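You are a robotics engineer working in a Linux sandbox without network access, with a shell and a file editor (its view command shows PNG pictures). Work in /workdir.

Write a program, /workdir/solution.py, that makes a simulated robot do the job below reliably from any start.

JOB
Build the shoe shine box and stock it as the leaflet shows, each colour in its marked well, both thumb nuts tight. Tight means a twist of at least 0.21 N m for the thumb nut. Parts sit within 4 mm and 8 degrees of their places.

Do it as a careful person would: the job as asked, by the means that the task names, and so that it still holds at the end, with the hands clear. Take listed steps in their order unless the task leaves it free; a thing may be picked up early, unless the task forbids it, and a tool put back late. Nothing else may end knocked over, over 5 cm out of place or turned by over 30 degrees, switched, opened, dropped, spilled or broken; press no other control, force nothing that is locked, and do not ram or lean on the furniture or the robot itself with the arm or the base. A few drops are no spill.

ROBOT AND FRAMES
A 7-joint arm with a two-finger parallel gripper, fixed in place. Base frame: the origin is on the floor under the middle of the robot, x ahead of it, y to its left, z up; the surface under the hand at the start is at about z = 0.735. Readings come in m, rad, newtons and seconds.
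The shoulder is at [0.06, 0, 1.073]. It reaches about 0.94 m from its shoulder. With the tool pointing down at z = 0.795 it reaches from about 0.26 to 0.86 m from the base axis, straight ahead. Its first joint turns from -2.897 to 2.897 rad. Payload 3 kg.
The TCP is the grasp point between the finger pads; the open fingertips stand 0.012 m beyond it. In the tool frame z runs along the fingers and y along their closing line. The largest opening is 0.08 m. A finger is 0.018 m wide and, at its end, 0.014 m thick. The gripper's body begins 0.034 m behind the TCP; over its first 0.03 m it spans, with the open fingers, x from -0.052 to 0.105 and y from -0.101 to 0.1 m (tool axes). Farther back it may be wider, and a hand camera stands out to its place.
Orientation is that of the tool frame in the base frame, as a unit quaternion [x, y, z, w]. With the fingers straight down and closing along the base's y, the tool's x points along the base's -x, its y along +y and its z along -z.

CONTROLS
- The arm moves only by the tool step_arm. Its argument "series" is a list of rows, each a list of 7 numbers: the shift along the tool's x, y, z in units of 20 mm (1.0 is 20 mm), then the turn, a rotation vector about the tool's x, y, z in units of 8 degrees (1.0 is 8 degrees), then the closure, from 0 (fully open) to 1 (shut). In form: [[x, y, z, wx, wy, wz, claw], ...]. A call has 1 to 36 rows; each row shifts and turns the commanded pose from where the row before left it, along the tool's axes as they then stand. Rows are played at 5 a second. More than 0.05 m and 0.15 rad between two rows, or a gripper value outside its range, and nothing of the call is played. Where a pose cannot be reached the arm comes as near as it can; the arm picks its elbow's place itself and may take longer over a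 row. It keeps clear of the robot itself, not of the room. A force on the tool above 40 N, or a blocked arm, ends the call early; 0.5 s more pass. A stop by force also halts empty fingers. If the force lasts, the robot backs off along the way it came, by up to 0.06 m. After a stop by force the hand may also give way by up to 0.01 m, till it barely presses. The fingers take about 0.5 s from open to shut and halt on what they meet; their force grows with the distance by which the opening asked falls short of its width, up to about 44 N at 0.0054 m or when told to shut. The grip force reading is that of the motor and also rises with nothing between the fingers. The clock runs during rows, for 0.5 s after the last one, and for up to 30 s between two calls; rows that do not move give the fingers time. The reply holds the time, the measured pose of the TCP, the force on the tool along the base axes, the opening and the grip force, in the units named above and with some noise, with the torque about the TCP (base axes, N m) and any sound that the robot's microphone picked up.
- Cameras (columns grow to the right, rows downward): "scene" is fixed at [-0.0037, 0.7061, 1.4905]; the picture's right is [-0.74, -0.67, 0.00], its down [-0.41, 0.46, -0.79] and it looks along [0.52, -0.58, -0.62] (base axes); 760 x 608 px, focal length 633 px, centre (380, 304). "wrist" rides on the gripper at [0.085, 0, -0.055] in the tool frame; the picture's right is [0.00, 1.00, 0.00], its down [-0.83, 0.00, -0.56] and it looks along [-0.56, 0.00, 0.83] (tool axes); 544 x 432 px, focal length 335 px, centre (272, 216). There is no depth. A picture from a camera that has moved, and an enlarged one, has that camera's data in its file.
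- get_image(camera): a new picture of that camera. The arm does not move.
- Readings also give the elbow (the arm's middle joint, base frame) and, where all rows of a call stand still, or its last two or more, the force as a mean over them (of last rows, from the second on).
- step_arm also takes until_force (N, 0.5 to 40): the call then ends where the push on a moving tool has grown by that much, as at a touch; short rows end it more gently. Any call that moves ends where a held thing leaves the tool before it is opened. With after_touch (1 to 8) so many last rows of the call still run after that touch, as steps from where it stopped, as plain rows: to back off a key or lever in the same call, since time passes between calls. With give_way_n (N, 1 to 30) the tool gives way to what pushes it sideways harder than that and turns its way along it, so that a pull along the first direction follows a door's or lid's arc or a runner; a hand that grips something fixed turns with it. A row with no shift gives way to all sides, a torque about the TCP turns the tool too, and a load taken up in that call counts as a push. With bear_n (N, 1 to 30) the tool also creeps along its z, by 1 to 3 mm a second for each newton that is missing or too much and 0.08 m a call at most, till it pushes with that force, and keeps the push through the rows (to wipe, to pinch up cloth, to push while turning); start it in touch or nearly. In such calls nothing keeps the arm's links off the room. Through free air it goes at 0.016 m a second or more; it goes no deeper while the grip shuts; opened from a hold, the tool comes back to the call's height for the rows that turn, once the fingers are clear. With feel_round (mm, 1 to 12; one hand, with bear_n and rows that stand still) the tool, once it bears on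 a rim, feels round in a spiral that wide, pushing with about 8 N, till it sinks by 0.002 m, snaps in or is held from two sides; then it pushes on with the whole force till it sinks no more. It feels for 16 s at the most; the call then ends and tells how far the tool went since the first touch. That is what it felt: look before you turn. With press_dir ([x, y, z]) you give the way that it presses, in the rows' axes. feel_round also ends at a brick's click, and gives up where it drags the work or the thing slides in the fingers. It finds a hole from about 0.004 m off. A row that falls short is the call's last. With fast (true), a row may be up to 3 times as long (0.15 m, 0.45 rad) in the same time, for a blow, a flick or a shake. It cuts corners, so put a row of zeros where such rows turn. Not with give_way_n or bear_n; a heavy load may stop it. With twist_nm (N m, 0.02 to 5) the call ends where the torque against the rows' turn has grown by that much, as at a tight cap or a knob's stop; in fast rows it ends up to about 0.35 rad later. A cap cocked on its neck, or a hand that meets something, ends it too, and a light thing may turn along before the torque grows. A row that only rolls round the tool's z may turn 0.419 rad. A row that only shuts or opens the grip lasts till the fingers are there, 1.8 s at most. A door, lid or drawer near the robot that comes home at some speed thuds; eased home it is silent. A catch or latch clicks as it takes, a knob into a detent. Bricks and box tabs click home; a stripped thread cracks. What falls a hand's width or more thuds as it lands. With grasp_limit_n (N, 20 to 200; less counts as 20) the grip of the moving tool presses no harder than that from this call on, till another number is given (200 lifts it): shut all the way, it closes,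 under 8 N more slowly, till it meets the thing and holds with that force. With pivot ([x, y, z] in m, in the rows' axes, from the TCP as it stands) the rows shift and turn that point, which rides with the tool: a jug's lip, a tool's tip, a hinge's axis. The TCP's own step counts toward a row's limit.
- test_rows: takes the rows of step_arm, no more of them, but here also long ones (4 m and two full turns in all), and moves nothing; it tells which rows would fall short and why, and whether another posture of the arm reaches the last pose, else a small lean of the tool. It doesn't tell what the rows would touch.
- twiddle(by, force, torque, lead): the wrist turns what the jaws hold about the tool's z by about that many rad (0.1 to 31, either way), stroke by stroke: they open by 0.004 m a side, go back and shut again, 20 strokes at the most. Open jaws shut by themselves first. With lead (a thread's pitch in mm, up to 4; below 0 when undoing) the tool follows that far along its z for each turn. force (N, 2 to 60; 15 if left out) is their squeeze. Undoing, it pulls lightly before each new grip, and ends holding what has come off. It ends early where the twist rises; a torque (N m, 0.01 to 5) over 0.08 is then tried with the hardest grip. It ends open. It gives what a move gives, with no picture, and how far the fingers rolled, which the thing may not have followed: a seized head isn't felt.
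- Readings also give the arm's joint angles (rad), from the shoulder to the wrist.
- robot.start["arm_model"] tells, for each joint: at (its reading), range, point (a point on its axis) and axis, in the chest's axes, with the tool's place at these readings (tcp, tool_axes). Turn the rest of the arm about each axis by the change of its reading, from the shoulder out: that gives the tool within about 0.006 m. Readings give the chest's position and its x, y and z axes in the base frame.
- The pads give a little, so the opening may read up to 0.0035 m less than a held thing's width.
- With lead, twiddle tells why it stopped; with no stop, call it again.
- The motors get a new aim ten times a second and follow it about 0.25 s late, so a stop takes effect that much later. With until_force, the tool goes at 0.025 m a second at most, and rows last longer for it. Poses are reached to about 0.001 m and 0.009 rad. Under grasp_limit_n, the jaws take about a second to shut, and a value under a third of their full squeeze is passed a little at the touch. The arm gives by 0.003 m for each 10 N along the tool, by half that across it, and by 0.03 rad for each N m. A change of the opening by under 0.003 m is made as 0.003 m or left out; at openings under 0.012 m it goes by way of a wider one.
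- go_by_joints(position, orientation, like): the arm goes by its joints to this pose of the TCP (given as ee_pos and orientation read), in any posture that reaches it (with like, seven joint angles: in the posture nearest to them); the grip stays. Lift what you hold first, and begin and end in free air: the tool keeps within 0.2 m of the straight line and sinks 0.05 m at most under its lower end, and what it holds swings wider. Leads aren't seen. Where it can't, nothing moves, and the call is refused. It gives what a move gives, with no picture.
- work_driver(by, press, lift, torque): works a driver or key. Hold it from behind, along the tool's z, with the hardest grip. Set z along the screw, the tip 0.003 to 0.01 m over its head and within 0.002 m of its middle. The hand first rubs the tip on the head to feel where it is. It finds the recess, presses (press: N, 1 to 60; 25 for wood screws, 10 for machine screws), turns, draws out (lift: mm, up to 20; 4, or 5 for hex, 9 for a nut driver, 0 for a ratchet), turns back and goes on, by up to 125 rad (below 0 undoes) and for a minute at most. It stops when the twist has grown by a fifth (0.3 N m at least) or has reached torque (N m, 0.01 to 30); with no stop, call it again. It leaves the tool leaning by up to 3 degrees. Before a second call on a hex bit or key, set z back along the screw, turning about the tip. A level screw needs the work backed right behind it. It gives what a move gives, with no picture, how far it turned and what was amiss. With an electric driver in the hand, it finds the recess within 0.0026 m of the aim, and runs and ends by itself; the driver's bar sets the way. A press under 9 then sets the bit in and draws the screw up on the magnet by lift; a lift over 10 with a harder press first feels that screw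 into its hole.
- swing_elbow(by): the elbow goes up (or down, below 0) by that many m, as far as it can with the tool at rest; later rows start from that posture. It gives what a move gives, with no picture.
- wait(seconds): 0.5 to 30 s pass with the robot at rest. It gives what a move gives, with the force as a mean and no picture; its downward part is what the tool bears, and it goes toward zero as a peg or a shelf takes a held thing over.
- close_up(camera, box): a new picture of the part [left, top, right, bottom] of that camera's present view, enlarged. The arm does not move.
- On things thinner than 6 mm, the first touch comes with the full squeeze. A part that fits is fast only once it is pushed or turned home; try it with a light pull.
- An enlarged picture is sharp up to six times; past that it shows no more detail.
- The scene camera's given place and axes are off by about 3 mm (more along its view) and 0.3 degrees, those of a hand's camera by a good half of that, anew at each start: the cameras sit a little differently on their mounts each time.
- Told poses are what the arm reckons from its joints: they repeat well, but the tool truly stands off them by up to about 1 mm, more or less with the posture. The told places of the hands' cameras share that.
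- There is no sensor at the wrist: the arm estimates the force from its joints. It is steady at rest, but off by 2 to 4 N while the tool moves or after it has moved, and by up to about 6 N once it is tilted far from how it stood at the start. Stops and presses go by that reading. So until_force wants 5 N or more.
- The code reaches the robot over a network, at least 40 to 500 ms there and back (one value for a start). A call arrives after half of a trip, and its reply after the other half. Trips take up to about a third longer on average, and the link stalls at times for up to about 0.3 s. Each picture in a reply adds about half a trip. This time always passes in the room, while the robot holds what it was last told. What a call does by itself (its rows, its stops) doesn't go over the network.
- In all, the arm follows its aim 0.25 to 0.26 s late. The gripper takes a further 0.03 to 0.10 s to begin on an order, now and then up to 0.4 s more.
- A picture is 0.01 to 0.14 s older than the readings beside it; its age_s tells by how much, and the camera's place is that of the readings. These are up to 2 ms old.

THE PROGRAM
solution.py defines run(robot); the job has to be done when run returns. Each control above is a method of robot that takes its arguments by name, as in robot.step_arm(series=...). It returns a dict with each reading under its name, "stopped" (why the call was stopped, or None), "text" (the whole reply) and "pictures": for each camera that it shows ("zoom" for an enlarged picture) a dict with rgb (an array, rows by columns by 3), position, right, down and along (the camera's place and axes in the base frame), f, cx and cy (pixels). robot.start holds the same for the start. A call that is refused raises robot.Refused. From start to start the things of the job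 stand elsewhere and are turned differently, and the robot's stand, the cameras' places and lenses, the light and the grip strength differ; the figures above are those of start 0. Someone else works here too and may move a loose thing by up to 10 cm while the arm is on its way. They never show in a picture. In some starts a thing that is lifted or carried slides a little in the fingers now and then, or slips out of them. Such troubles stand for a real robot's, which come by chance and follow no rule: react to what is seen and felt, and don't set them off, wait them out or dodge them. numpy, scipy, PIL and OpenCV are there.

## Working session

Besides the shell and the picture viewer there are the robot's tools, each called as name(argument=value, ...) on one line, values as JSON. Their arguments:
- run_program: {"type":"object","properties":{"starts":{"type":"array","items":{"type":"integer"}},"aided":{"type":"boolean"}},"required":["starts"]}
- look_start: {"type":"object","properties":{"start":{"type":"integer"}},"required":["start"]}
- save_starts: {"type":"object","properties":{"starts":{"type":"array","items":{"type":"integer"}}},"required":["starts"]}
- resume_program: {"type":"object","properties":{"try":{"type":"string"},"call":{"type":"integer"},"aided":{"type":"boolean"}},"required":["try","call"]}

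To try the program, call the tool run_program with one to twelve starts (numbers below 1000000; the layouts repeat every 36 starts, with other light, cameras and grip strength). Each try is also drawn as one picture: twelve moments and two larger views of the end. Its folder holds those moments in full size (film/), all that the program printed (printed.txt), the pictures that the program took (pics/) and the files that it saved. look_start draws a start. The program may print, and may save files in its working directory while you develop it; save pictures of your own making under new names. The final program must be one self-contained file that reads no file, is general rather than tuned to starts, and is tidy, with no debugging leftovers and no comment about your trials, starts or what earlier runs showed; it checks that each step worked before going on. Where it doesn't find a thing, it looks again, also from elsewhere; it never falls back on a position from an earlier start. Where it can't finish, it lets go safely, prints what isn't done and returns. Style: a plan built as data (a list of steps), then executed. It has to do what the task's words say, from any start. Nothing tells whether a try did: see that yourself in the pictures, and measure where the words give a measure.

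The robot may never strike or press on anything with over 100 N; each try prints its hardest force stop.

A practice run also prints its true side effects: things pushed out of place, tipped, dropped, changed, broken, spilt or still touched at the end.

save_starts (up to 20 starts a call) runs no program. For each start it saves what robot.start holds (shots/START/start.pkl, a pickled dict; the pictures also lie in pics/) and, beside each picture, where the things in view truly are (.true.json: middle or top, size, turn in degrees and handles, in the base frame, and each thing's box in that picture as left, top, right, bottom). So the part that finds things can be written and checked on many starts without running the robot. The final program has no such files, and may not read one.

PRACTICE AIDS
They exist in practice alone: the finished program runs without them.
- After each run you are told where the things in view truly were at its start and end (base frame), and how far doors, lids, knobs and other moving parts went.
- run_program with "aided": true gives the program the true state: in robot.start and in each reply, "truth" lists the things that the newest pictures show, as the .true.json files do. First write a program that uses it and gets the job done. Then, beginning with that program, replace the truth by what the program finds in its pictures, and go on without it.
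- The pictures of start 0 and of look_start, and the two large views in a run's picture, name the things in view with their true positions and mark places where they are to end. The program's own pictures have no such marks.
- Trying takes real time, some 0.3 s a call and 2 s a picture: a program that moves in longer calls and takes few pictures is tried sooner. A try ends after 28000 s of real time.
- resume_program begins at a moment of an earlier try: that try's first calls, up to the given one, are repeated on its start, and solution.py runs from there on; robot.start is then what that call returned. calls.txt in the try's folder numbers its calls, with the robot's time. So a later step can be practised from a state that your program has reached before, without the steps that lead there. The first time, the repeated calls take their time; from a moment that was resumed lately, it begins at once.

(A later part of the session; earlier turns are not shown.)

View /workdir/runs/077_start236/film.png

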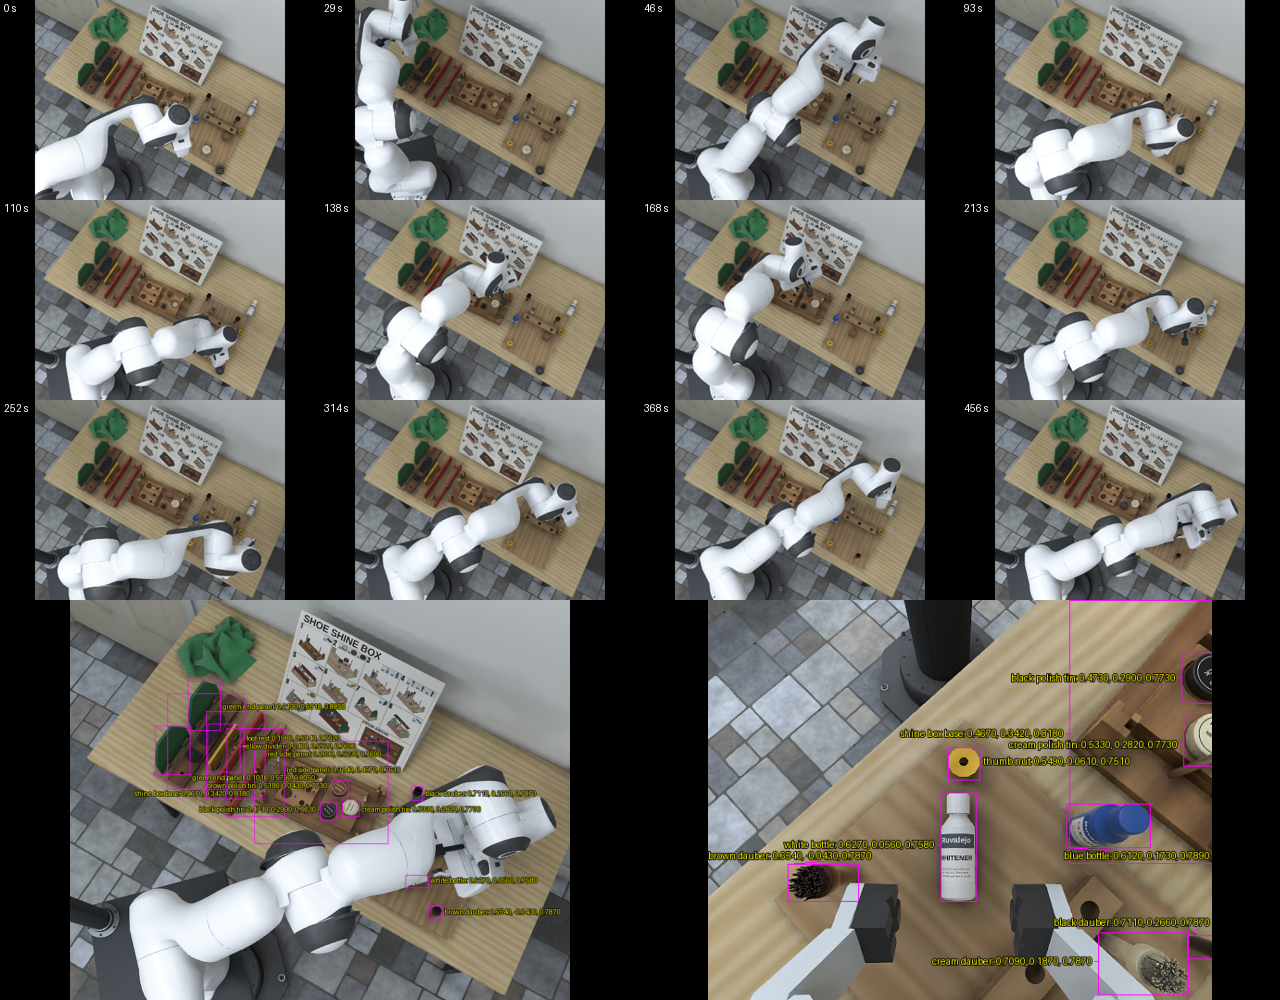

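```bash
cd /workdir && cp solution.py /tmp/final_c.py && cat src/i_work.py
```

```text
# ---------------------------------------------------------------------------------------------- handling

ATTEMPTS = 8
PITCH = 1.25 * MM
THREAD = 7.7 * MM
TWIST = 0.5
NUT_FLATS = 25 * MM, 27.9 * MM


class Worker:
    """Takes things, puts them in their seats and checks that they are there."""

    def __init__(self, scene):
        self.scene, self.arm = scene, scene.arm
        self.done, self.jams, self.troubled = set(), 0, False

    # Taking

    def approach(self, tool, spheres):
        """Goes to where the hand can come down to the tool pose in a straight line."""
        way = Z if self.scene.held else way_up(tool)
        q, room = self.arm.chain.postures(tool[None])
        q, reached = self.arm.chain.solve(shifted(tool, rise(tool, spheres, 0.15 + 0.09 * tool[2, 2]) / way[2] * way)[None], q)
        if room[0] < 0 or not reached[0]:
            raise Trouble("the place is out of reach")
        self.scene.travel(q[0])
        self.arm.pause()

    def take(self, thing, move, views):
        """Grips the thing, checking on the way down that it is still there, and lifts it a little."""
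        scene, arm, kind = self.scene, self.arm, thing.kind
        thing.pose = move.tool @ inverse(move.hold)
        arm.grip(move.gap)
        self.approach(move.tool, hand_points(move.gap))
        for height in (0.035, 0):
            views = [*views, scene.confirm(thing)]
            thing.pose = scene.refit(thing, views, 1.5, 0.3 if kind.round else 1).pose
            tool = pose((thing.pose @ move.hold)[:3, 3], (move.tool if kind.round else thing.pose @ move.hold)[:3, :3])
            if height:
                scene.check(arm.move(shifted(tool, height * way_up(tool)), rest=2))
            else:
                scene.check(arm.move(tool, stride=0.004, rest=1, until_force=9))
        arm.grip(0, rows=3)
        if not -5 * MM < arm.gap - move.grips.width < 2 * MM:
            scene.miss(thing)
            raise Trouble(f"the fingers closed to {arm.gap / MM:.0f} mm on the {thing}")
        self.lift(thing, move.grips, inverse(move.hold))

    def lift(self, thing, grips, in_hand):
        scene, arm = self.scene, self.arm
        scene.held, scene.grips, scene.in_hand, scene.as_taken = thing, grips, in_hand, in_hand
        thing.guesses, thing.near, thing.step, self.jams = [thing.pose], None, None, 0
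        scene.check(arm.move(shifted(arm.aim, 0.03 * Z), stride=0.005, until_force=20))
        arm.pause()

    def push(self, thing, push):
        """Slides or turns a thing that the fingers can't straddle squarely, or snatches it and lays it elsewhere."""
        scene, arm, track = self.scene, self.arm, push.track
        arm.grip(OPEN)
        self.approach(track[0], hand_points(OPEN))
        scene.confirm(thing)
        arm.grip(push.gap, rows=3)
        scene.check(arm.move(shifted(track[0], 0.035 * way_up(track[0])), rest=2))
        scene.check(arm.move(track[0], stride=0.004, rest=1, until_force=9))
        arm.follow([T for a, b in zip(track, track[1:]) for T in steps_between(a, b, 0.003)], until_force=10)
        if push.grips:
            for gap in [gap for gap in (0.06, 0.045, 0.025, 0) if gap < push.gap]:
                arm.grip(gap, rows=3)
            closed = arm.gap
            if not push.grips.width - 5 * MM < closed < push.grips.span + 3 * MM:
                arm.grip(push.gap, rows=3)
                scene.lose(thing, thing.centre)
                raise Trouble(f"the fingers closed to {closed / MM:.0f} mm on the {thing}")
            self.lift(thing, push.grips, inverse(track[-1]) @ push.end)
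            return self.set_down()
        shift = (arm.tool[:3, 3] - track[0, :3, 3]) * (1, 1, 0)
        scene.lose(thing, thing.centre + shift)
        scene.check(arm.move(shifted(arm.aim, -2 * MM * unit(shift)), rest=1))
        scene.check(arm.move(shifted(arm.aim, 0.03 * Z), stride=0.005))
        scene.rise()
        arm.grip(0.06)

    def make_room(self, thing, goals, waiting):
        """For a thing that can't be taken: tips it up, sets aside a loose thing or one of the stock that hinders, or pushes it."""
        scene, chain, resting = self.scene, self.arm.chain, self.scene.resting_goals(thing)
        tipping = plan_tipping(chain, thing.kind, thing.pose, resting, scene.solids(thing))
        if tipping:
            return self.push(thing, tipping)
        loose = [t for t in scene.loose(thing, *waiting) if thing not in scene.lying_on(*t.solid, t)]
        stock = [t for t in scene.standing(thing, *waiting) if t.step and t.step.mark is not None]
        for others, stage in itertools.product((loose, loose + stock), (goals, resting)):
            move = plan_pick(chain, thing.kind, thing.pose, stage, scene.solids(thing, *others))
            way = move and (np.concatenate([column(move.tool), column(move.end)]), hand_points(move.gap))
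            for other in in_the_way(others, *way) if way else ():
                other.keep_off = way
                return self.set_aside(other, (thing, *waiting))
        push = None if thing.step else plan_push(chain, thing.kind, thing.pose, resting, scene.solids(thing, *loose))
        if push is None:
            raise Trouble(f"there is no way to take the {thing}")
        way = np.concatenate([column(push.track[0]), push.track, column(push.track[-1])]), hand_points(push.gap)
        slide = steps_between(thing.pose, push.end, 0.01), part_points(thing.kind.shape)
        for other in in_the_way(loose, *way) + in_the_way(loose, *slide, -2 * MM):
            other.keep_off = way
            return self.set_aside(other, (thing, *waiting))
        return self.push(thing, push)

    def advance(self, thing, views, stages, waiting=()):
        """Takes the thing for the first of the stages (goals) that is within one move, and returns that.

        If none is, or something lies on it, it does something towards that.
        """
        scene, first = self.scene, next(stages)
        on_top = [t for t in scene.lying_on(*thing.solid, thing) if t not in waiting]
        if on_top:
            return self.set_aside(on_top[0], (thing, *waiting))
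        for goals in itertools.chain([first], stages):
            move = plan_pick(self.arm.chain, thing.kind, thing.pose, goals, scene.solids(thing))
            if move:
                self.take(thing, move, views)
                return goals
        return self.make_room(thing, first, waiting)

    def set_aside(self, thing, waiting=()):
        """Moves the thing to a free place, or else does something towards that."""
        views = self.scene.inspect(thing)
        goals = self.advance(thing, views, iter([self.scene.resting_goals(thing, away=0.06)]), waiting)
        if goals:
            self.set_down(goals)

    def fetch(self, thing, step):
        """Takes the thing for its seat, unless it has dropped into that. What lies on the base is cleared away first."""
        scene = self.scene
        for _ in range(10):
            litter = [t for t in scene.loose(thing) if (np.abs(place(inverse(scene.base), t.centre)) < (0.16, 0.09, 1)).all()]
            litter += scene.lying_on(thing.kind.shape, step.seat(scene), thing)
            if litter:
                self.set_aside(litter[0])
                continue
            views, goals = scene.inspect(thing), step.goals(scene)
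            if np.linalg.norm(thing.pose[:3, 3] - step.seat(scene)[:3, 3]) < 0.01 and self.sits(thing, step, views):
                return
            stage = self.advance(thing, views, scene.stages(thing, goals))
            if stage is goals:
                return
            if stage:
                self.set_down(stage)
        raise Trouble(f"there is no way to take the {thing}")

    # Putting

    def hover(self, goals):
        """Brings the held thing over the goal that suits its hold best, choosing anew if it moves in the fingers.

        Returns which goal that is and the drop for it, or None.
        """
        scene, arm = self.scene, self.arm
        scene.refit_load([scene.picture()], margin=0.11)
        for _ in range(3):
            hold = inverse(scene.in_hand)
            costs, tools, drops = placements(arm.chain, scene.grips.span, hold[None], goals.poses, scene.solids(), goals.drops)
            best = best_placement(goals.costs + costs[0], tools[0], scene.grips.span, scene.solids())
            if best is None:
                return None
            scene.held.guesses.append(goals.poses[best])
            scene.rise()
            self.approach(goals.poses[best] @ hold, scene.spheres())
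            scene.refit_load([scene.picture()])
            distance, angle = gap_between(hold, inverse(scene.in_hand))
            if distance < 4 * MM and angle < 3 * DEG:
                break
        return best, drops[0, best]

    def set_down(self, goals=None):
        """Sets the held thing down at one of the goals, or else in any resting place."""
        scene, arm, thing = self.scene, self.arm, self.scene.held
        choice = goals and self.hover(goals)
        if not choice:
            goals = scene.resting_goals(thing)
            choice = self.hover(goals)
        if not choice:
            raise Trouble(f"the {thing} can't be set down as it is held")
        goal = goals.poses[choice[0]]
        thing.rests += (goal,)
        scene.check(arm.move(shifted(goal @ inverse(scene.in_hand), (0.012 if thing.kind.round else 0.018) * Z), rest=2))
        if thing.kind.round:
            arm.move(shifted(arm.aim, -0.014 * Z), stride=MM, rest=1, until_force=6)
            scene.check()
        elif abs(goal[2, 0]) > 0.9:
            self.peck(goal[:3, 1])
        else:
            self.lower(goal, 0.015, 0)
        self.release()

    def peck(self, sideways):
        """Tries spots side by side till the end of the held panel finds the gap between the rack's jaws, and lowers it in."""
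        arm, above = self.arm, self.arm.aim
        for start in shifted(above, np.outer(np.array([0, 1, -1, 2, -2, 3, -3, 4, -4]) * 1.4 * MM, sideways)):
            self.scene.check(arm.move(shifted(start, 2 * MM * Z), rest=1))
            if not arm.move(shifted(start, -0.011 * Z), stride=MM, rest=1, until_force=6):
                arm.move(shifted(start, -0.018 * Z), stride=1.5 * MM, rest=1, until_force=6)
                return self.scene.check()
            self.scene.check(arm.move(shifted(start, 2 * MM * Z)))
        raise Trouble(f"the {self.scene.held} does not go into the rack")

    def release(self):
        scene, arm = self.scene, self.arm
        thing, scene.held = scene.held, None
        thing.pose, thing.guesses = scene.load, []
        arm.grip(max(scene.grips.span, arm.gap) + 2 * SLACK, rows=2)
        scene.check(arm.move(shifted(arm.aim, (0.115 + 0.09 * arm.aim[2, 2]) * way_up(arm.aim)), stride=0.006))
        scene.rise()

    def settle(self, goal, ends):
        """Brings the ends (points of the tool's frame) to where the goal has them, sideways to a fraction of a millimetre.

        The joints stick and then slip, so the tool is jogged off and back till it comes to rest well enough.
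        """
        arm, offsets = self.arm, []
        self.scene.check(arm.move(goal, stride=0.004, rest=1))
        for tries in range(12):
            misses = (carry(arm.tool, ends) - carry(goal, ends)) @ goal[:3, 1]
            if np.abs(misses).max() < (0.2 + 0.025 * tries) * MM:
                break
            offsets.append(step_between(arm.aim, arm.tool))
            aim = nudged(goal, -np.sum(offsets, 0) / (len(offsets) + 1))
            miss = step_between(goal, arm.tool)
            jog = np.array([0, 1.5 * MM, 0, 0, 0, 0.012]) * np.sign(miss) * (np.abs(miss) > (1, 0.1 * MM, 1, 1, 1, 0.0012))
            self.scene.check(arm.follow([nudged(aim, jog)] * 3 + [aim] * 2))

    def measure(self):
        """Measures the base and the held thing in one picture; returns whether enough of the base showed."""
        views = [self.scene.picture()]
        self.scene.refit_load(views, margin=0.11)
        return self.scene.refit_base(views)

    def height(self, seat):
        """How high the held thing's foot is over the seat."""
        return self.scene.load[2, 3] - seat[2, 3]

    def put(self, step):
        """Brings the held thing over its seat, aligns it by eye and lowers it in."""
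        scene, arm, kind = self.scene, self.arm, step.kind
        choice = self.hover(step.goals(scene))
        if choice is None:
            self.set_down()
            raise Trouble("it could not be put in as it was held")
        which, drop = choice

        def over(height):
            return shifted(step.goals(scene).poses[which], height * Z) @ inverse(scene.in_hand)

        if not self.measure():
            above, middle = arm.aim, pose(place(scene.load, kind.shape.middle))
            scene.check(arm.move(middle @ spin(np.copysign(1.2, arm.q[6])) @ inverse(middle) @ above, rest=2))
            self.measure()
            scene.check(arm.move(above))
        scene.check(arm.move(over(kind.entry + 0.012), rest=3))
        self.measure()
        if kind.round:
            scene.check(arm.move(over(kind.entry + 3 * MM), stride=0.004, rest=1))
        else:
            self.settle(over(kind.entry + 3 * MM), carry(scene.in_hand, np.outer((-1, 1), kind.shape.high[0] * X)))
        self.lower(step.seat(scene), kind.entry, drop)

    def stir(self, depth, radius):
        """Sinks slowly by depth while going round in widening circles, so that an edge that has caught slips into its seat."""
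        rows = np.arange(1, 29)
        radii = radius * np.interp(rows, (0, 3, 18, 25, 28), (0, 0.25, 1, 1, 0))
        offsets = radii[:, None] * level(rows * np.pi / 3) - np.outer(np.interp(rows, (0, 6, 28), (0, 0.6, 1)) * depth, Z)
        self.arm.follow(shifted(self.arm.aim, offsets), until_force=25)
        self.scene.check()

    def lower(self, seat, entry, drop):
        """Lowers the held thing from over the entry of its seat till it is home, or within the drop of that."""
        scene, arm = self.scene, self.arm

        def down_to(height, stride, force):
            stopped = arm.move(shifted(arm.aim, (height - self.height(seat)) * Z), stride=stride, rest=1, until_force=force)
            scene.check()
            return stopped

        kind = scene.held.kind
        if kind.round:
            down_to(entry - 5 * MM, MM, 7)
        for radius in np.array([3, 4, 4] if kind.panel else [1.4, 2, 2.6]) * MM:
            if self.height(seat) > entry - 3.5 * MM:
                self.stir(np.clip(self.height(seat) - entry, 0, 3 * MM) + (7 if kind.panel else 4) * MM, radius)
            stopped = down_to(drop + 5 * MM, 3 * MM, 10) if self.height(seat) > drop + 7 * MM else None
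            stopped = stopped or down_to(drop - 0.5 * MM, 1.5 * MM, 8)
            if self.height(seat) < min(drop + (entry / 2 if kind.round else 4 * MM), entry - 2.5 * MM):
                return
            self.stir(2 * MM, radius if kind.panel else 1.4 * MM)
        self.jams += 1
        raise Trouble(f"the {scene.held} stops {self.height(seat) / MM:.0f} mm over its seat")

    def sits(self, thing, step, views):
        """Whether the views show the thing in its seat. If they are several, the seat stands unless a pose near it fits better."""
        scene, kind, seat = self.scene, thing.kind, step.seat(self.scene)

        def within(T, distance, tilt):
            off = np.linalg.norm(place(T, kind.shape.middle) - place(seat, kind.shape.middle))
            square = kind.round or np.cos(kind.spins * heading((inverse(seat) @ T)[:3, 0])) > np.cos(kind.spins * 3 * DEG)
            return off < distance and angle_between(T[:3, 2], Z) < tilt and square

        found = scene.locate(thing, views)
        seated = pose(seat[:3, 3], tip_onto(found.pose[:3, 2], Z) @ found.pose[:3, :3])
        if len(views) > 1 and within(found.pose, 14 * MM, 15 * DEG):
            again = fit(kind.shape, seated, views, kind.leeway(1, 0.5), scene.blockers(thing), (2, 1.5))
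            found = again if again.weight > found.weight - 0.03 else found
        if found.quality > kind.sure and within(found.pose, 3.2 * MM, 6 * DEG):
            thing.pose, thing.step = seated, step
        return thing.step is step

    # Screwing

    def straddle(self, nut, axes):
        """Measures the nut on its stud from just above it, and lowers the open fingers round it."""
        scene, arm = self.scene, self.arm
        arm.grip(NUTS.grips[0].width + 4 * SLACK)
        scene.check(arm.move(pose(place(nut.pose, 0.028 * Z), axes), rest=2))
        views = [scene.picture()]
        scene.refit_base(views)
        found = fit(NUT, nut.pose, views, [0.5, 0.5, 3, 0, 0, 0], reaches=(4, 2.5, 1.5, 1))
        if found.quality < NUTS.sure - 0.08:
            scene.lose(nut, nut.centre)
            raise Trouble("the nut is not on its stud")
        nut.pose = found.pose
        scene.check(arm.move(pose(place(nut.pose, 0.018 * Z), axes), stride=0.003, rest=1, until_force=9))

    def withstands(self):
        """Turns the nut on with the hardest grip; returns whether it stays behind, so that its corners force the fingers apart.

        That takes a twist of about half a newton metre.
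        """
        arm = self.arm
        arm.grip(0, rows=3)
        least = arm.gap
        for _ in range(22):
            self.scene.check(arm.follow([arm.aim @ spin(0.06)]))
            least = min(least, arm.gap)
            if NUT_FLATS[0] < least < NUT_FLATS[1] and arm.gap > least + 0.45 * MM:
                return True
        return False

    # The actions of the plan

    def look_round(self, step):
        self.scene.explore(PLAN)

    def fit_in(self, step):
        scene = self.scene
        things = [t for t in scene.things if (t.kind, t.paint, t.step) == (step.kind, scene.marks.get(step, t.paint), None)]
        if scene.held and (scene.held not in things or self.jams > 1):
            self.set_down()
        if scene.held is None:
            for lost in [t for t in scene.things if t.pose is None and t.near is not None]:
                scene.inspect(lost)
            if self.troubled:
                scene.refit_base(scene.tour(REVIEW_SIGHTS, 0.3))
            seat = step.seat(scene)[:3, 3]
            efforts = [np.inf if t.pose is None else np.linalg.norm(t.centre - seat) + (t.pose[2, 2] < 0.98) for t in things]
            self.fetch(things[np.argmin(efforts)], step)
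        thing = scene.held
        if thing is None:
            return
        self.put(step)
        self.release()
        self.arm.pause()
        views = [scene.picture()]
        scene.refit_base(views)
        if not (self.sits(thing, step, views) or self.sits(thing, step, scene.inspect(thing))):
            raise Trouble(f"the {thing} does not sit right")

    def tighten(self, step):
        """Runs the nut down, centring the hand on it every two turns, till it is seen on the foot rest and withstands a hard twist."""
        scene, arm = self.scene, self.arm
        nut = min((t for t in scene.things if t.kind is NUTS and t.step), key=lambda t: np.linalg.norm(t.centre - step.seat(scene)[:3, 3]))
        tools = nut.pose @ pose(0.019 * Z, tool_axes(around(12)))
        arm.grip(NUTS.grips[0].width + 4 * SLACK)
        costs = stances(arm.chain, tools, arm.gap, scene.solids(nut), 0.06)
        costs += stances(arm.chain, tools @ spin(1.3), arm.gap, scene.solids(nut), 0.06)
        self.approach(tools[costs.argmin()], hand_points(arm.gap))
        axes, stopped = tip_onto(arm.aim[:3, 2], -Z) @ arm.aim[:3, :3], None
        for _ in range(14):
            self.straddle(nut, axes)
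            slack = nut.pose[2, 3] - step.seat(scene)[2, 3]
            stiff = (stopped or slack < MM) and self.withstands()
            if stiff and slack < 2.2 * MM:
                arm.grip(NUTS.grips[0].width + 4 * SLACK, rows=2)
                return scene.rise()
            by = -3.0 if stiff else float(np.clip(2 * np.pi * slack / PITCH + 2, 3, 12.5))
            stopped = arm.call("twiddle", by=by, force=40 if stiff else 15, torque=TWIST, lead=np.sign(by) * PITCH / MM)
            arm.aim = arm.tool
            nut.pose = shifted(nut.pose, -np.clip(arm.reply["fingers rolled"] / (2 * np.pi) * PITCH, -MM, max(slack, 0)) * Z)
        raise Trouble("the nut does not come tight")

    def review(self, step):
        """Looks whether all that has been put in still sits; what doesn't is sought, and its step is to be done again."""
        scene = self.scene
        views = scene.tour(REVIEW_SIGHTS, 0.3)
        scene.refit_base(views)
        for thing in [t for t in scene.things if t.step]:
            found = scene.refit(thing, views, 1, 1.5)
            if found.count > 60 and found.quality < thing.kind.sure - 0.08:
                its_step, thing.step = thing.step, None
                self.sits(thing, its_step, scene.inspect(thing))

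    def withdraw(self, step):
        self.scene.rise()
        self.scene.gaze(place(self.scene.base, 0.08 * Z), 0, 35, 0.45)

    # Carrying out

    def back_off(self):
        """Frees the hand after trouble; a thing that it holds stays in it."""
        if self.scene.held is None:
            self.arm.grip(min(self.arm.gap + 0.014, OPEN), rows=2)
        self.scene.rise()
        if self.scene.held is None:
            self.arm.grip(0.06)
        self.arm.pause()

    def let_go(self):
        """Sets down what is held, in its resting place or else straight below, and takes the hand clear."""
        def lower_and_release():
            self.arm.move(shifted(self.arm.aim, (TABLE - self.arm.aim[2, 3]) * Z), stride=0.005, until_force=6)
            self.release()

        for action in (self.back_off, self.set_down, lower_and_release):
            try:
                if self.scene.held or action == self.back_off:
                    action()
            except Exception as trouble:
                print(f"letting go: {trouble}")

    def undone(self, plan):
        """A step that has put a thing in its seat counts only while that thing is there."""
        seated = [thing.step for thing in self.scene.things]
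        return [step for step in plan if step not in (seated if step.action is Worker.fit_in else self.done)]

    def attempt(self, step):
        """Whatever goes wrong in a step, the hand is freed and the step is left to be tried again."""
        try:
            if self.troubled:
                self.back_off()
            step.action(self, step)
            self.done.add(step)
            self.troubled = False
        except Exception as trouble:
            print(f"{step.name}: {trouble}")
            self.troubled = True

    def carry_out(self, plan):
        """Always goes on with the first step that isn't done."""
        tries = Counter()
        while (left := self.undone(plan)) and tries[left[0]] < ATTEMPTS:
            tries[left[0]] += 1
            self.attempt(left[0])
        if left:
            self.let_go()
            print("Not done: " + "; ".join(step.name for step in left))
        else:
            print("The box is built and stocked, and both nuts are tight.")
```

```bash
cd /workdir && tail -130 runs/077_start236/calls.txt | cut -c1-170; ls runs/077_start236 runs/077_start236/pics | tail -40
```

```text
153 253.5 s go_by_joints
154 254.6 s wait
155 254.8 s close_up
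156 256.9 s go_by_joints
157 258.1 s wait
158 258.2 s close_up
159 260.4 s go_by_joints
160 261.5 s wait
161 261.6 s close_up
162 266.0 s step_arm
163 270.2 s go_by_joints
164 271.3 s wait
165 271.4 s close_up
166 274.1 s step_arm
167 274.3 s close_up
168 277.2 s step_arm
169 278.7 s step_arm
170 280.7 s step_arm
171 281.9 s wait
172 282.0 s get_image
173 285.0 s step_arm
174 286.1 s go_by_joints
175 289.0 s go_by_joints
176 290.1 s go_by_joints
177 291.2 s wait
178 291.3 s get_image
179 291.6 s get_image
180 294.7 s step_arm
181 294.8 s get_image
182 296.6 s step_arm
183 299.2 s step_arm
184 300.3 s step_arm
185 301.5 s step_arm
186 303.2 s step_arm
187 305.2 s step_arm
188 306.3 s wait
189 306.5 s get_image
190 310.4 s go_by_joints
191 311.6 s wait
192 311.7 s close_up
193 313.8 s go_by_joints
194 314.9 s wait
195 315.1 s close_up
196 317.1 s go_by_joints
197 318.3 s wait
198 318.4 s close_up
199 325.2 s go_by_joints
200 326.4 s wait
201 326.5 s close_up
202 329.8 s go_by_joints
203 330.9 s wait
204 331.1 s close_up
205 333.3 s step_arm
206 335.1 s go_by_joints
207 336.3 s wait
208 336.4 s close_up
209 338.9 s step_arm
210 339.0 s close_up
211 341.9 s step_arm
212 343.3 s step_arm
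213 345.4 s step_arm
214 346.5 s wait
215 346.7 s get_image
216 349.1 s step_arm
217 351.4 s go_by_joints
218 352.5 s wait
219 352.7 s get_image
220 355.5 s step_arm
221 359.2 s step_arm
222 360.4 s step_arm
223 362.1 s step_arm
224 363.9 s step_arm
225 366.6 s go_by_joints
226 367.8 s wait
227 367.9 s close_up
228 370.0 s go_by_joints
229 371.1 s wait
230 371.3 s close_up
231 373.4 s go_by_joints
232 374.5 s wait
233 374.7 s close_up
234 390.9 s step_arm
235 392.7 s go_by_joints
236 397.8 s go_by_joints
237 399.0 s go_by_joints
238 400.1 s wait
239 400.3 s close_up
240 403.0 s step_arm
241 403.1 s close_up
242 406.0 s step_arm
243 407.8 s step_arm
244 409.9 s step_arm
245 411.0 s wait
246 411.2 s get_image
247 413.6 s step_arm
248 414.8 s go_by_joints
249 422.8 s step_arm
250 423.8 s step_arm
251 424.9 s go_by_joints
252 426.0 s wait
253 426.2 s get_image
254 427.0 s get_image
255 428.4 s wait
256 428.5 s get_image
257 428.9 s get_image
258 430.2 s wait
259 430.3 s get_image
260 430.6 s get_image
261 431.9 s wait
262 432.1 s get_image
263 432.4 s get_image
264 433.7 s wait
265 433.9 s get_image
266 434.2 s get_image
267 435.5 s wait
268 435.7 s get_image
269 436.0 s get_image
270 437.4 s wait
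271 437.5 s get_image
272 437.8 s get_image
273 439.2 s wait
274 439.3 s get_image
275 439.6 s get_image
276 441.0 s wait
277 441.1 s get_image
278 449.2 s step_arm
279 450.3 s step_arm
280 451.5 s step_arm
281 454.0 s step_arm
282 456.0 s step_arm
275_zoom.json
275_zoom.png
277_zoom.json
277_zoom.png
282_wrist.json
282_wrist.png
291_wrist.json
291_wrist.png
292_wrist.json
292_wrist.png
294_wrist.json
294_wrist.png
295_wrist.json
295_wrist.png
297_wrist.json
297_wrist.png
298_wrist.json
298_wrist.png
300_wrist.json
300_wrist.png
301_wrist.json
301_wrist.png
303_wrist.json
303_wrist.png
304_wrist.json
304_wrist.png
307_wrist.json
307_wrist.png
308_wrist.json
308_wrist.png
310_wrist.json
310_wrist.png
311_wrist.json
311_wrist.png
313_wrist.json
313_wrist.png
314_wrist.json
314_wrist.png
316_wrist.json
316_wrist.png
```

```bash
cd /workdir && cat src/h_scene.py
```

```text
# ---------------------------------------------------------------------------------------------- keeping track

# Places to look at, as (x, y) in the base's frame, swing from the line of the arm and slant, in degrees.
RACK_SIGHTS = [(-0.37, 0, 0, 30), (-0.37, 0, 40, 12), (-0.37, 0, -55, 15)]
STOCK_SIGHTS = [(0.3, 0, -45, 30), (0.33, 0.12, 0, 25), (0.33, -0.1, 0, 5), (0.35, 0, 45, 25), (0.2, 0.1, 20, 10)]
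BASE_SIGHTS = [(0, 0, 90, 30), (0, 0, 0, 5), (0, 0, 0, 45), (0, 0, -90, 30)]
REVIEW_SIGHTS = [(0, 0, 60, 15), (0, 0, -60, 15)]
SURE = 0.45
PILE = 0.155


class Scene:
    """What is known of the table and of the hand's load, and the moves through free air to learn more."""

    def __init__(self, arm, things):
        self.arm, self.things = arm, things
        self.fixtures, self.marks = {}, {}
        self.held = self.in_hand = self.as_taken = self.grips = None
        self.floor = TABLE + 0.27
        self.first_picture = arm.robot.start["pictures"]["wrist"]
        self.lens = self.told_lens = inverse(arm.tool) @ camera_pose(self.first_picture)

    @property
    def base(self):
        return self.fixtures[BASE]

    @property
    def load(self):
        return self.arm.tool @ self.in_hand

    def standing(self, *without):
        return [thing for thing in self.things if thing.pose is not None and thing is not self.held and thing not in without]

    def loose(self, *without):
        return [thing for thing in self.standing(*without) if thing.step is None]

    def solids(self, *without):
        return [(shape, T) for shape, T in self.fixtures.items() if shape not in without] + [t.solid for t in self.standing(*without)]

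    def blockers(self, *without):
        """What may hide things from the camera, the hand's load included."""
        load = [(self.held.kind.shape, self.load)] if self.held and self.held not in without else []
        return [(shape, T) for shape, T in self.solids(*without) if shape not in (RACK, TRAY, LEAFLET)] + load

    def spheres(self):
        load = np.zeros((0, 3)) if self.held is None else carry(self.in_hand, self.held.kind.shape.skin[::3])
        return np.concatenate([hand_points(self.arm.gap), np.column_stack([load, np.zeros(len(load))])])

    def lying_on(self, shape, T, *without):
        """The loose things that the shape would meet if it were lifted from the pose T."""
        return in_the_way(self.loose(*without), shifted(T, np.outer(np.arange(0.01, 0.1, 0.008), Z)), part_points(shape), -3 * MM)

    def on_tray(self, thing):
        """Poses on the emptiest spots of the tray, upright or lying, with their costs."""
        shape, shoulder = thing.kind.shape, self.arm.chain.shoulder
        spots = carry(self.fixtures[TRAY], box(np.linspace(-90, 90, 7), (-125, -100, -75, -50, -25, 105, 125), (8,)) * MM)
        room = clearance(pose(spots), np.array([[0, 0, 0.03, 0]]), self.solids(thing, TRAY), 0, 0.12)
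        costs = 25 * (0.12 - room) + 6 * np.abs(np.linalg.norm((spots - shoulder)[:, :2], axis=1) - 0.55)
        costs += 2.0 * (np.linalg.norm(spots - thing.centre, axis=1) < 0.05) + 3 * (not thing.kind.round)
        if thing.keep_off:
            costs += [5 * (clearance(*thing.keep_off, [(shape, T)], 0).min() < 5 * MM) for T in pose(spots)]
        yaws = spin(heading(self.fixtures[TRAY][:3, 0]) + around(8))
        lying = [(T @ spin(tilt * DEG, Y), tilt / 22) for T in yaws for tilt in thing.kind.lying]
        attitudes = [(pose(), 0), *lying] if thing.kind.round else [(T, 0) for T in yaws]
        for spot in leaders(spots[:, None], -costs, 0.07, 3):
            for T, cost in attitudes:
                underside = np.append(place(T, shape.middle)[:2], carry(T, shape.corners)[:, 2].min())
                yield shifted(T, spots[spot] - underside), costs[spot] + cost

    def resting_places(self, thing, away=0.0):
        """The free poses, on the tray or in the rack and this far away, in which the thing may be set aside, and their costs."""
        shape = thing.kind.shape
        places = list(self.on_tray(thing)) if TRAY in self.fixtures else []
        if RACK in self.fixtures:
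            places += [(T, 0) for T in in_rack(shape, self.fixtures[RACK])] + [(T, 4) for T in on_end_in_rack(shape, self.fixtures[RACK])]
        others = self.solids(thing, RACK)
        free = [(T, cost) for T, cost in places if clearance(shifted(T, 4 * MM * Z), part_points(shape), others, 0) > 3 * MM]
        free = [(T, cost + 4 * sum(np.abs(T - U)[:, 2:].max() < 0.03 for U in thing.rests))
                for T, cost in free if np.linalg.norm(place(T, shape.middle) - thing.centre) >= away]
        if not free:
            raise Trouble(f"there is no room to set the {thing} aside")
        return (np.array(part) for part in zip(*free))

    def resting_goals(self, thing, then=None, away=0.0):
        """The resting places as goals; if other goals are to follow, those from which one move leads there, or None."""
        kind, (poses, costs) = thing.kind, self.resting_places(thing, away)
        if then:
            moves = [plan_pick(self.arm.chain, kind, T, then, self.solids(thing)) for T in poses]
            costs = costs + [move.cost if move else np.inf for move in moves]
        useful, spins = np.isfinite(costs), spin(around(8 if kind.round else 1))
        if not useful.any():
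            return None
        costs = np.repeat(costs[useful] - costs.min(), len(spins))
        return Goals((poses[useful, None] @ spins).reshape(-1, 4, 4), costs, (0,), [*kind.grips, *kind.spare_grips])

    def stages(self, thing, goals):
        """The goals, then, if the thing can be moved at all, the resting places that are one, two and three moves short of them."""
        yield goals
        if plan_pick(self.arm.chain, thing.kind, thing.pose, self.resting_goals(thing), self.solids(thing)):
            for _ in range(3):
                goals = self.resting_goals(thing, goals)
                if goals is None:
                    return
                yield goals

    # Moving

    def rise(self):
        """Lifts the hand till it and its load pass over everything."""
        way = Z if self.held else way_up(self.arm.aim)
        lift = rise(self.arm.aim, self.spheres(), 0) / way[2]
        if lift > 3 * MM:
            self.check(self.arm.move(shifted(self.arm.aim, lift * way)))

    def travel(self, q):
        for stop in route(self.arm.chain, self.arm.q, q, self.spheres(), self.solids(), self.floor):
            self.check(self.arm.jump(stop))

    def lose(self, thing, near):
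        thing.pose, thing.near, thing.step = None, near, None

    def miss(self, thing):
        """Notes that the thing is not where it was taken to be."""
        thing.misses.append(thing.centre)
        self.lose(thing, thing.centre if thing.near is None else thing.near)

    def check(self, stopped=None):
        """Raises if the load has gone or a move was stopped."""
        if self.held and self.arm.gap < self.grips.width - 5.5 * MM:
            thing, self.held = self.held, None
            ends = np.array([place(T @ self.in_hand, thing.kind.shape.middle) for T in (self.arm.before, self.arm.tool)])
            self.lose(thing, ends.mean(0))
            thing.guesses = [T for T in thing.guesses if np.abs(place(T, thing.kind.shape.middle) - ends)[:, :2].max() < 0.03]
            raise Trouble(f"the {thing} has left the fingers")
        if stopped:
            raise Trouble(f"the arm was stopped: {stopped}")

    # Looking

    def picture(self, points=None):
        """A view from where the hand stands, enlarged on the points if there are any."""
        arm, box = self.arm, None
        if points is not None:
            size = np.array(self.first_picture["rgb"].shape[1::-1])
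            pixels = np.clip(View(self.first_picture, arm.tool, arm.gap, self.lens).project(points), 0, size)
            share = np.clip((np.ptp(pixels, axis=0) / size).max(), 0.2, 1)
            corner = np.clip((pixels.min(0) + pixels.max(0) - share * size) / 2, 0, (1 - share) * size)
            box = [int(v) for v in (*corner, *(corner + share * size))] if share < 0.85 else None
        reply = arm.robot.close_up(camera="wrist", box=box) if box else arm.robot.get_image(camera="wrist")
        picture = reply["pictures"]["zoom" if box else "wrist"]
        arm.retrim((camera_pose(picture) @ inverse(self.told_lens))[:3, :3])
        return View(picture, arm.tool, arm.gap, self.lens)

    def gaze(self, target, swing, slant, distance, points=None):
        """The view of a target from about this swing, slant (degrees) and distance, in a list; none if out of reach."""
        chain = self.arm.chain
        farther, share, more = grid((0, 0.05, 0.12), (1, 0.7, 0.4), (0, 10, -10, 20, 30))
        axes = tool_axes(heading(target - chain.shoulder) + share * swing * DEG, (slant + more) * DEG)
        tools = pose(target, axes @ turn(np.pi / 2 * Z)) @ pose(np.outer(-distance - farther, Z)) @ inverse(self.lens)
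        q, room = chain.postures(tools)
        free = (room > 0.08) & (clearance(tools, self.spheres(), self.solids(), self.floor, 0.03) > 0.02)
        free &= arm_clearance(chain, q, self.solids()) > 0.035
        if not free.any():
            return []
        self.travel(q[np.where(free, 20 * farther + 3 * (1 - share) + np.abs(more) / 15, np.inf).argmin()])
        self.arm.pause()
        return [self.picture(points)]

    def tour(self, sights, distance=0.42):
        return [view for x, y, *angles in sights for view in self.gaze(place(self.base, (x, y, 0.025)), *angles, distance)]

    def find_flat(self, shape, survey, **search):
        """The best fit of a shape that lies level, either way round."""
        poses = [T @ spin(angle) for T in survey.by_outline(shape, **search) for angle in (0, np.pi)]
        return max((fit(shape, T, survey.views, [8, 8, 0, 0, 0, 3], reaches=(8, 5, 3)) for T in poses), key=lambda f: f.quality)

    def find_base(self):
        """Sweeps the table ever more widely till the base shows, and returns the views."""
        shoulder, views = self.arm.chain.shoulder, []
        ahead = heading(self.arm.tool[:3, 3] - shoulder)
        for swings in ((0, -40, 40), (20, -20), (65, -65), (90, -90)):
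            for swing in swings:
                views += self.gaze(np.append((shoulder + 0.58 * level(ahead + swing * DEG))[:2], TABLE), 0, 20, 0.58)
            found = self.find_flat(BASE, Survey(views), count=3)
            if found.quality > SURE:
                self.fixtures[BASE] = found.pose
                return views
        raise Trouble("the base is nowhere to be seen")

    def find_leaflet(self, views):
        """The leaflet stands in the way behind the base; the hand keeps high unless it is found."""
        attitudes = turn(np.outer(heading(self.base[:3, 0]) + np.linspace(-0.6, 0.6, 9), Z))
        spots = carry(self.base, box(np.linspace(-0.3, 0.3, 11), np.linspace(0.12, 0.42, 6), (0.05,)))
        poses, _ = Survey(views, 0).by_paint(Look(LEAFLET_FOOT, attitudes, (0, 0, 1)), "white", spots, 5)
        found = max((fit(LEAFLET, T, views, [8, 8, 0, 0, 0, 3], reaches=(8, 5, 3)) for T in poses), key=lambda f: f.quality)
        if found.quality > SURE:
            self.fixtures[LEAFLET], self.floor = found.pose, HIGH - 0.03

    def read_marks(self, steps, views):
        """Notes for each of the steps, all of one kind, the paint that its well is marked with."""
        paints = [thing.paint for thing in self.things if thing.kind is steps[0].kind]
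        shown = np.zeros((len(steps), len(paints)))
        for view in views:
            maps = paint_maps(view)[1]
            for row, step in enumerate(steps):
                points = carry(self.base, step.mark)
                pixels = view.project(points[view.shows(points, self.blockers(BASE))])[None]
                shown[row] += [sample(maps[paint], pixels).sum() if pixels.size else 0 for paint in paints]
        for row, column in zip(*linear_sum_assignment(shown / (shown.sum(1, keepdims=True) + 500), maximize=True)):
            self.marks[steps[row]] = paints[column]

    def hints(self, kind):
        """The poses in which the rack or a well would hold a part of this kind."""
        wells = [step.seat(self) for step in self.marks if step.kind is kind]
        return [*wells, *(in_rack(kind.shape, self.fixtures[RACK]) if RACK in self.fixtures else ())]

    def identify(self, survey, things):
        identify(survey, [t for t in things if t.pose is None], self.solids(RACK, TRAY), self.hints)

    def explore(self, plan):
        """Finds the base, learns how the camera sits, and finds everything else."""
        self.check(self.arm.move(shifted(self.arm.aim, max(TABLE + 0.41 - self.arm.aim[2, 3], 0) * Z)))
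        sweep = self.find_base()
        rack, stock = self.tour(RACK_SIGHTS), self.tour(STOCK_SIGHTS)
        self.find_leaflet(sweep + stock[-1:] + rack[:1])
        near = self.tour(BASE_SIGHTS, 0.3)
        found, mount = calibrate(self.base, sweep + rack + stock + near, [])
        self.fixtures[BASE], self.lens = found.pose, self.lens @ mount
        rack, stock = Survey(rack), Survey(stock)
        tray = self.find_flat(TRAY, stock, avoid=[self.base], count=3)
        rest = self.find_flat(REST, rack, heights=[0.018], avoid=[self.base])
        if tray.quality > SURE:
            self.fixtures[TRAY] = tray.pose
        if rest.quality > SURE:
            self.fixtures[RACK] = next(t for t in self.things if t.kind is RESTS).pose = rest.pose
        for survey, is_round in ((rack, False), (stock, True)):
            self.identify(survey, [t for t in self.things if t.kind.round == is_round])
        for kind in dict.fromkeys(step.kind for step in plan if step.mark is not None):
            self.read_marks([step for step in plan if step.kind is kind], near)

    def search(self, thing):
        """Looks round where the thing was last, then all over the table, and yields whenever it has a pose to try."""
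        if thing.pose is not None:
            yield
        while thing.guesses:
            thing.pose = thing.guesses.pop()
            yield
        places = [] if thing.near is None else [np.append(thing.near[:2], TABLE + 0.02)]
        places += list(carry(self.base, box((0.3, 0.5, 0, -0.36), (0.12, -0.12), (0.02,))))
        for target in sorted(places, key=lambda p: np.linalg.norm(p - places[0])):
            views = [view for angles in ((-60, 22), (0, 12), (60, 22)) for view in self.gaze(target, *angles, 0.4)]
            for survey in [Survey(views, PILE)] * 2 if views else ():
                self.identify(survey, self.things)
                if thing.pose is None:
                    break
                yield

    # Measuring

    def refit(self, thing, views, millimetres=3, degrees=5):
        return fit(thing.kind.shape, thing.pose, views, thing.kind.leeway(millimetres, degrees), self.blockers(thing), (4, 2.5, 1.5, 1.5))

    def locate(self, thing, views):
        """The best fit near the thing's pose. The nearest one stands unless one round it is better."""
        kind, blockers, found = thing.kind, self.blockers(thing), self.refit(thing, views)
        starts = kind.neighbours(thing.pose)
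        if kind.panel and len(views) > 1:
            covers, _ = Survey(views, PILE).by_cover(kind.plate, thing.paint, thing.centre[None], 4, blockers)
            starts += [U for T in covers for U in kind.lookalikes(T)]
        if kind in (TINS, NUTS) and len(views) > 1 and found.quality < kind.sure:
            starts += list(pose(thing.centre - 5 * MM * Z, tipped(range(20, 170, 23), 16)) @ pose(-kind.shape.middle))
        for _ in range(3):
            other = best_fit(kind.shape, starts, views, kind.leeway(4, 6), blockers)
            other = fit(kind.shape, other.pose, views, kind.leeway(1, 1), blockers, (1.5,))
            if other.weight < found.weight + (0.01 if kind.panel else 0.025):
                break
            found, starts = other, kind.neighbours(other.pose)
        return found._replace(pose=kind.upright(found.pose))

    def squared(self, thing, found, views):
        """A pose that is nearly upright is made exactly so, unless that fits worse."""
        T, kind = found.pose, thing.kind
        if angle_between(T[:3, 2], Z) > 3 * DEG:
            return T
        upright = pose(T[:3, 3], tip_onto(T[:3, 2], Z) @ T[:3, :3])
        again = fit(kind.shape, upright, views, kind.leeway(1, 0), self.blockers(thing), (4, 2.5, 1.5, 1.5))
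        return again.pose if again.quality > found.quality - 0.05 else T

    def surroundings(self, thing, margin):
        shape = thing.kind.shape
        return carry(thing.pose, box(*np.transpose([shape.low - margin, shape.high + margin])))

    def confirm(self, thing):
        """A view of the thing from where the hand stands; raises if that shows it to have gone.

        Where it has twice been doubted and then been found again from other sides, it is taken to be there.
        """
        view = self.picture(self.surroundings(thing, 0.012))
        found = self.refit(thing, [view], 2, 1.5)
        doubts = sum(np.linalg.norm(spot - thing.centre) < 5 * MM for spot in thing.doubts)
        if found.count > 20 and found.quality < thing.kind.sure - 0.08 and doubts < 2:
            thing.doubts += (thing.centre,)
            raise Trouble(f"the {thing} is not where it was")
        return view

    def inspect(self, thing):
        """Measures a thing from two sides, or three if it isn't upright, and searches for it if it has gone."""
        for _ in self.search(thing):
            sights = [(-50, 25), (50, 25)] if thing.pose[2, 2] > 0.99 else [(-55, 22), (0, 45), (55, 22)]
            distance, points = 0.3 if thing.kind.round else 0.36, self.surroundings(thing, 0.04)
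            views = [view for angles in sights for view in self.gaze(thing.centre, *angles, distance, points)]
            found = self.locate(thing, views) if views else None
            others = [t.solid for t in self.standing(thing)]
            if found and found.quality > thing.kind.sure and overlap(thing.kind.shape, found.pose, others) < 0.2:
                thing.pose, thing.guesses = self.squared(thing, found, views), []
                return views
            self.miss(thing)
        raise Trouble(f"the {thing} is nowhere to be seen")

    def set_base(self, T):
        """What is in the base goes along with it."""
        change = T @ inverse(self.base)
        self.fixtures[BASE] = T
        for thing in self.things:
            if thing.step:
                thing.pose = change @ thing.pose

    def refit_base(self, views):
        """Measures the base anew, and finds it again if it has been moved; returns whether enough of it showed."""
        found = fit(BASE, self.base, views, [2, 2, 2, 0.1, 0.1, 0.5], self.blockers(BASE), (3, 2, 1.2))
        if found.count <= 60:
            return False
        farther = fit(BASE, self.base, views, [5, 5, 1, 0.1, 0.1, 2], self.blockers(BASE), (8, 5, 3, 2, 1.2))
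        found = farther if farther.quality > found.quality + 0.03 else found
        if found.quality < SURE:
            self.rise()
            views = self.tour(BASE_SIGHTS)
            poses = [T @ spin(np.pi * (T[:3, 0] @ self.base[:3, 0] < 0)) for T in Survey(views).by_outline(BASE, count=8)]
            for T in poses:
                self.set_base(T)
                again = fit(BASE, T, views, [8, 8, 0, 0, 0, 3], self.blockers(BASE), (8, 5, 3))
                found = max(found, again, key=lambda f: f.quality)
            self.set_base(found.pose)
            raise Trouble("the base was not where it had been")
        self.set_base(found.pose)
        return True

    def refit_load(self, views, margin=0.05):
        """Measures how the held thing sits in the fingers, taking it to have slid or swung only if that fits better by the margin."""
        kind, tool = self.held.kind, self.arm.tool
        up = unit(Z - tool[:3, 1] * tool[2, 1])
        pinch = pose(place(tool, 4 * MM * Z), np.column_stack([np.cross(tool[:3, 1], up), tool[:3, 1], up]))
        steady, loose = ([2, 0.7, 0.05, 0.3, 0.2, 0], [3, 0.7, 4, 0.3, 5, 0]) if kind.round else (
            [0.05, 0.7, 1.2 if kind.panel else 0.05, 0, 0.03, 0.1], [0.25, 0.7, 4, 0, 5, 0.1])
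        if self.grips.holds is None:
            loose[0], margin = 3, 0
        fits = [fit(kind.shape, T, views, steady, (), (3, 2, 1.5, 1), inverse(T) @ pinch) for T in (tool @ self.as_taken, self.load)]
        found = max(fits, key=lambda f: f.quality)
        starts, centre = [found.pose], inverse(found.pose) @ pinch
        if found.quality < kind.sure + 0.2:
            sink, swing = grid(np.array([0, 4, 8, 13]) * MM, np.array([0, 5, -5, 11, -11, 19, -19, 30, -30]) * DEG)
            starts = pinch @ pose(np.outer(-sink, Z)) @ spin(swing, Y) @ inverse(centre)
        slid = best_fit(kind.shape, starts, views, loose, (), centre)
        if slid.quality > found.quality + margin:
            found = slid
        if kind.panel and found.quality < kind.sure + 0.03:
            found = self.slid_lengthwise(found, views)
        self.in_hand = inverse(tool) @ found.pose
        return found

    def slid_lengthwise(self, found, views):
        """A held panel that fits badly may have slid along itself. Its edges look alike all along, so its paint has to tell."""
        kind, survey = self.held.kind, Survey(views, 0)
        starts = self.arm.tool @ self.as_taken @ pose(np.outer(np.arange(-168, 169, 7) * MM, X))
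        fits = [found, *(fit(kind.shape, T, views, [4, 0.7, 4, 0, 5, 0.1], reaches=(6, 4, 2, 1.5)) for T in starts)]
        shares = np.array([survey.share(kind.plate, f.pose, self.held.paint) for f in fits])
        best = np.argmax([f.quality for f in fits] + shares / 2)
        if shares[best] < shares[0] + 0.2:
            return found
        self.as_taken = inverse(self.arm.tool) @ fits[best].pose
        return fits[best]
```

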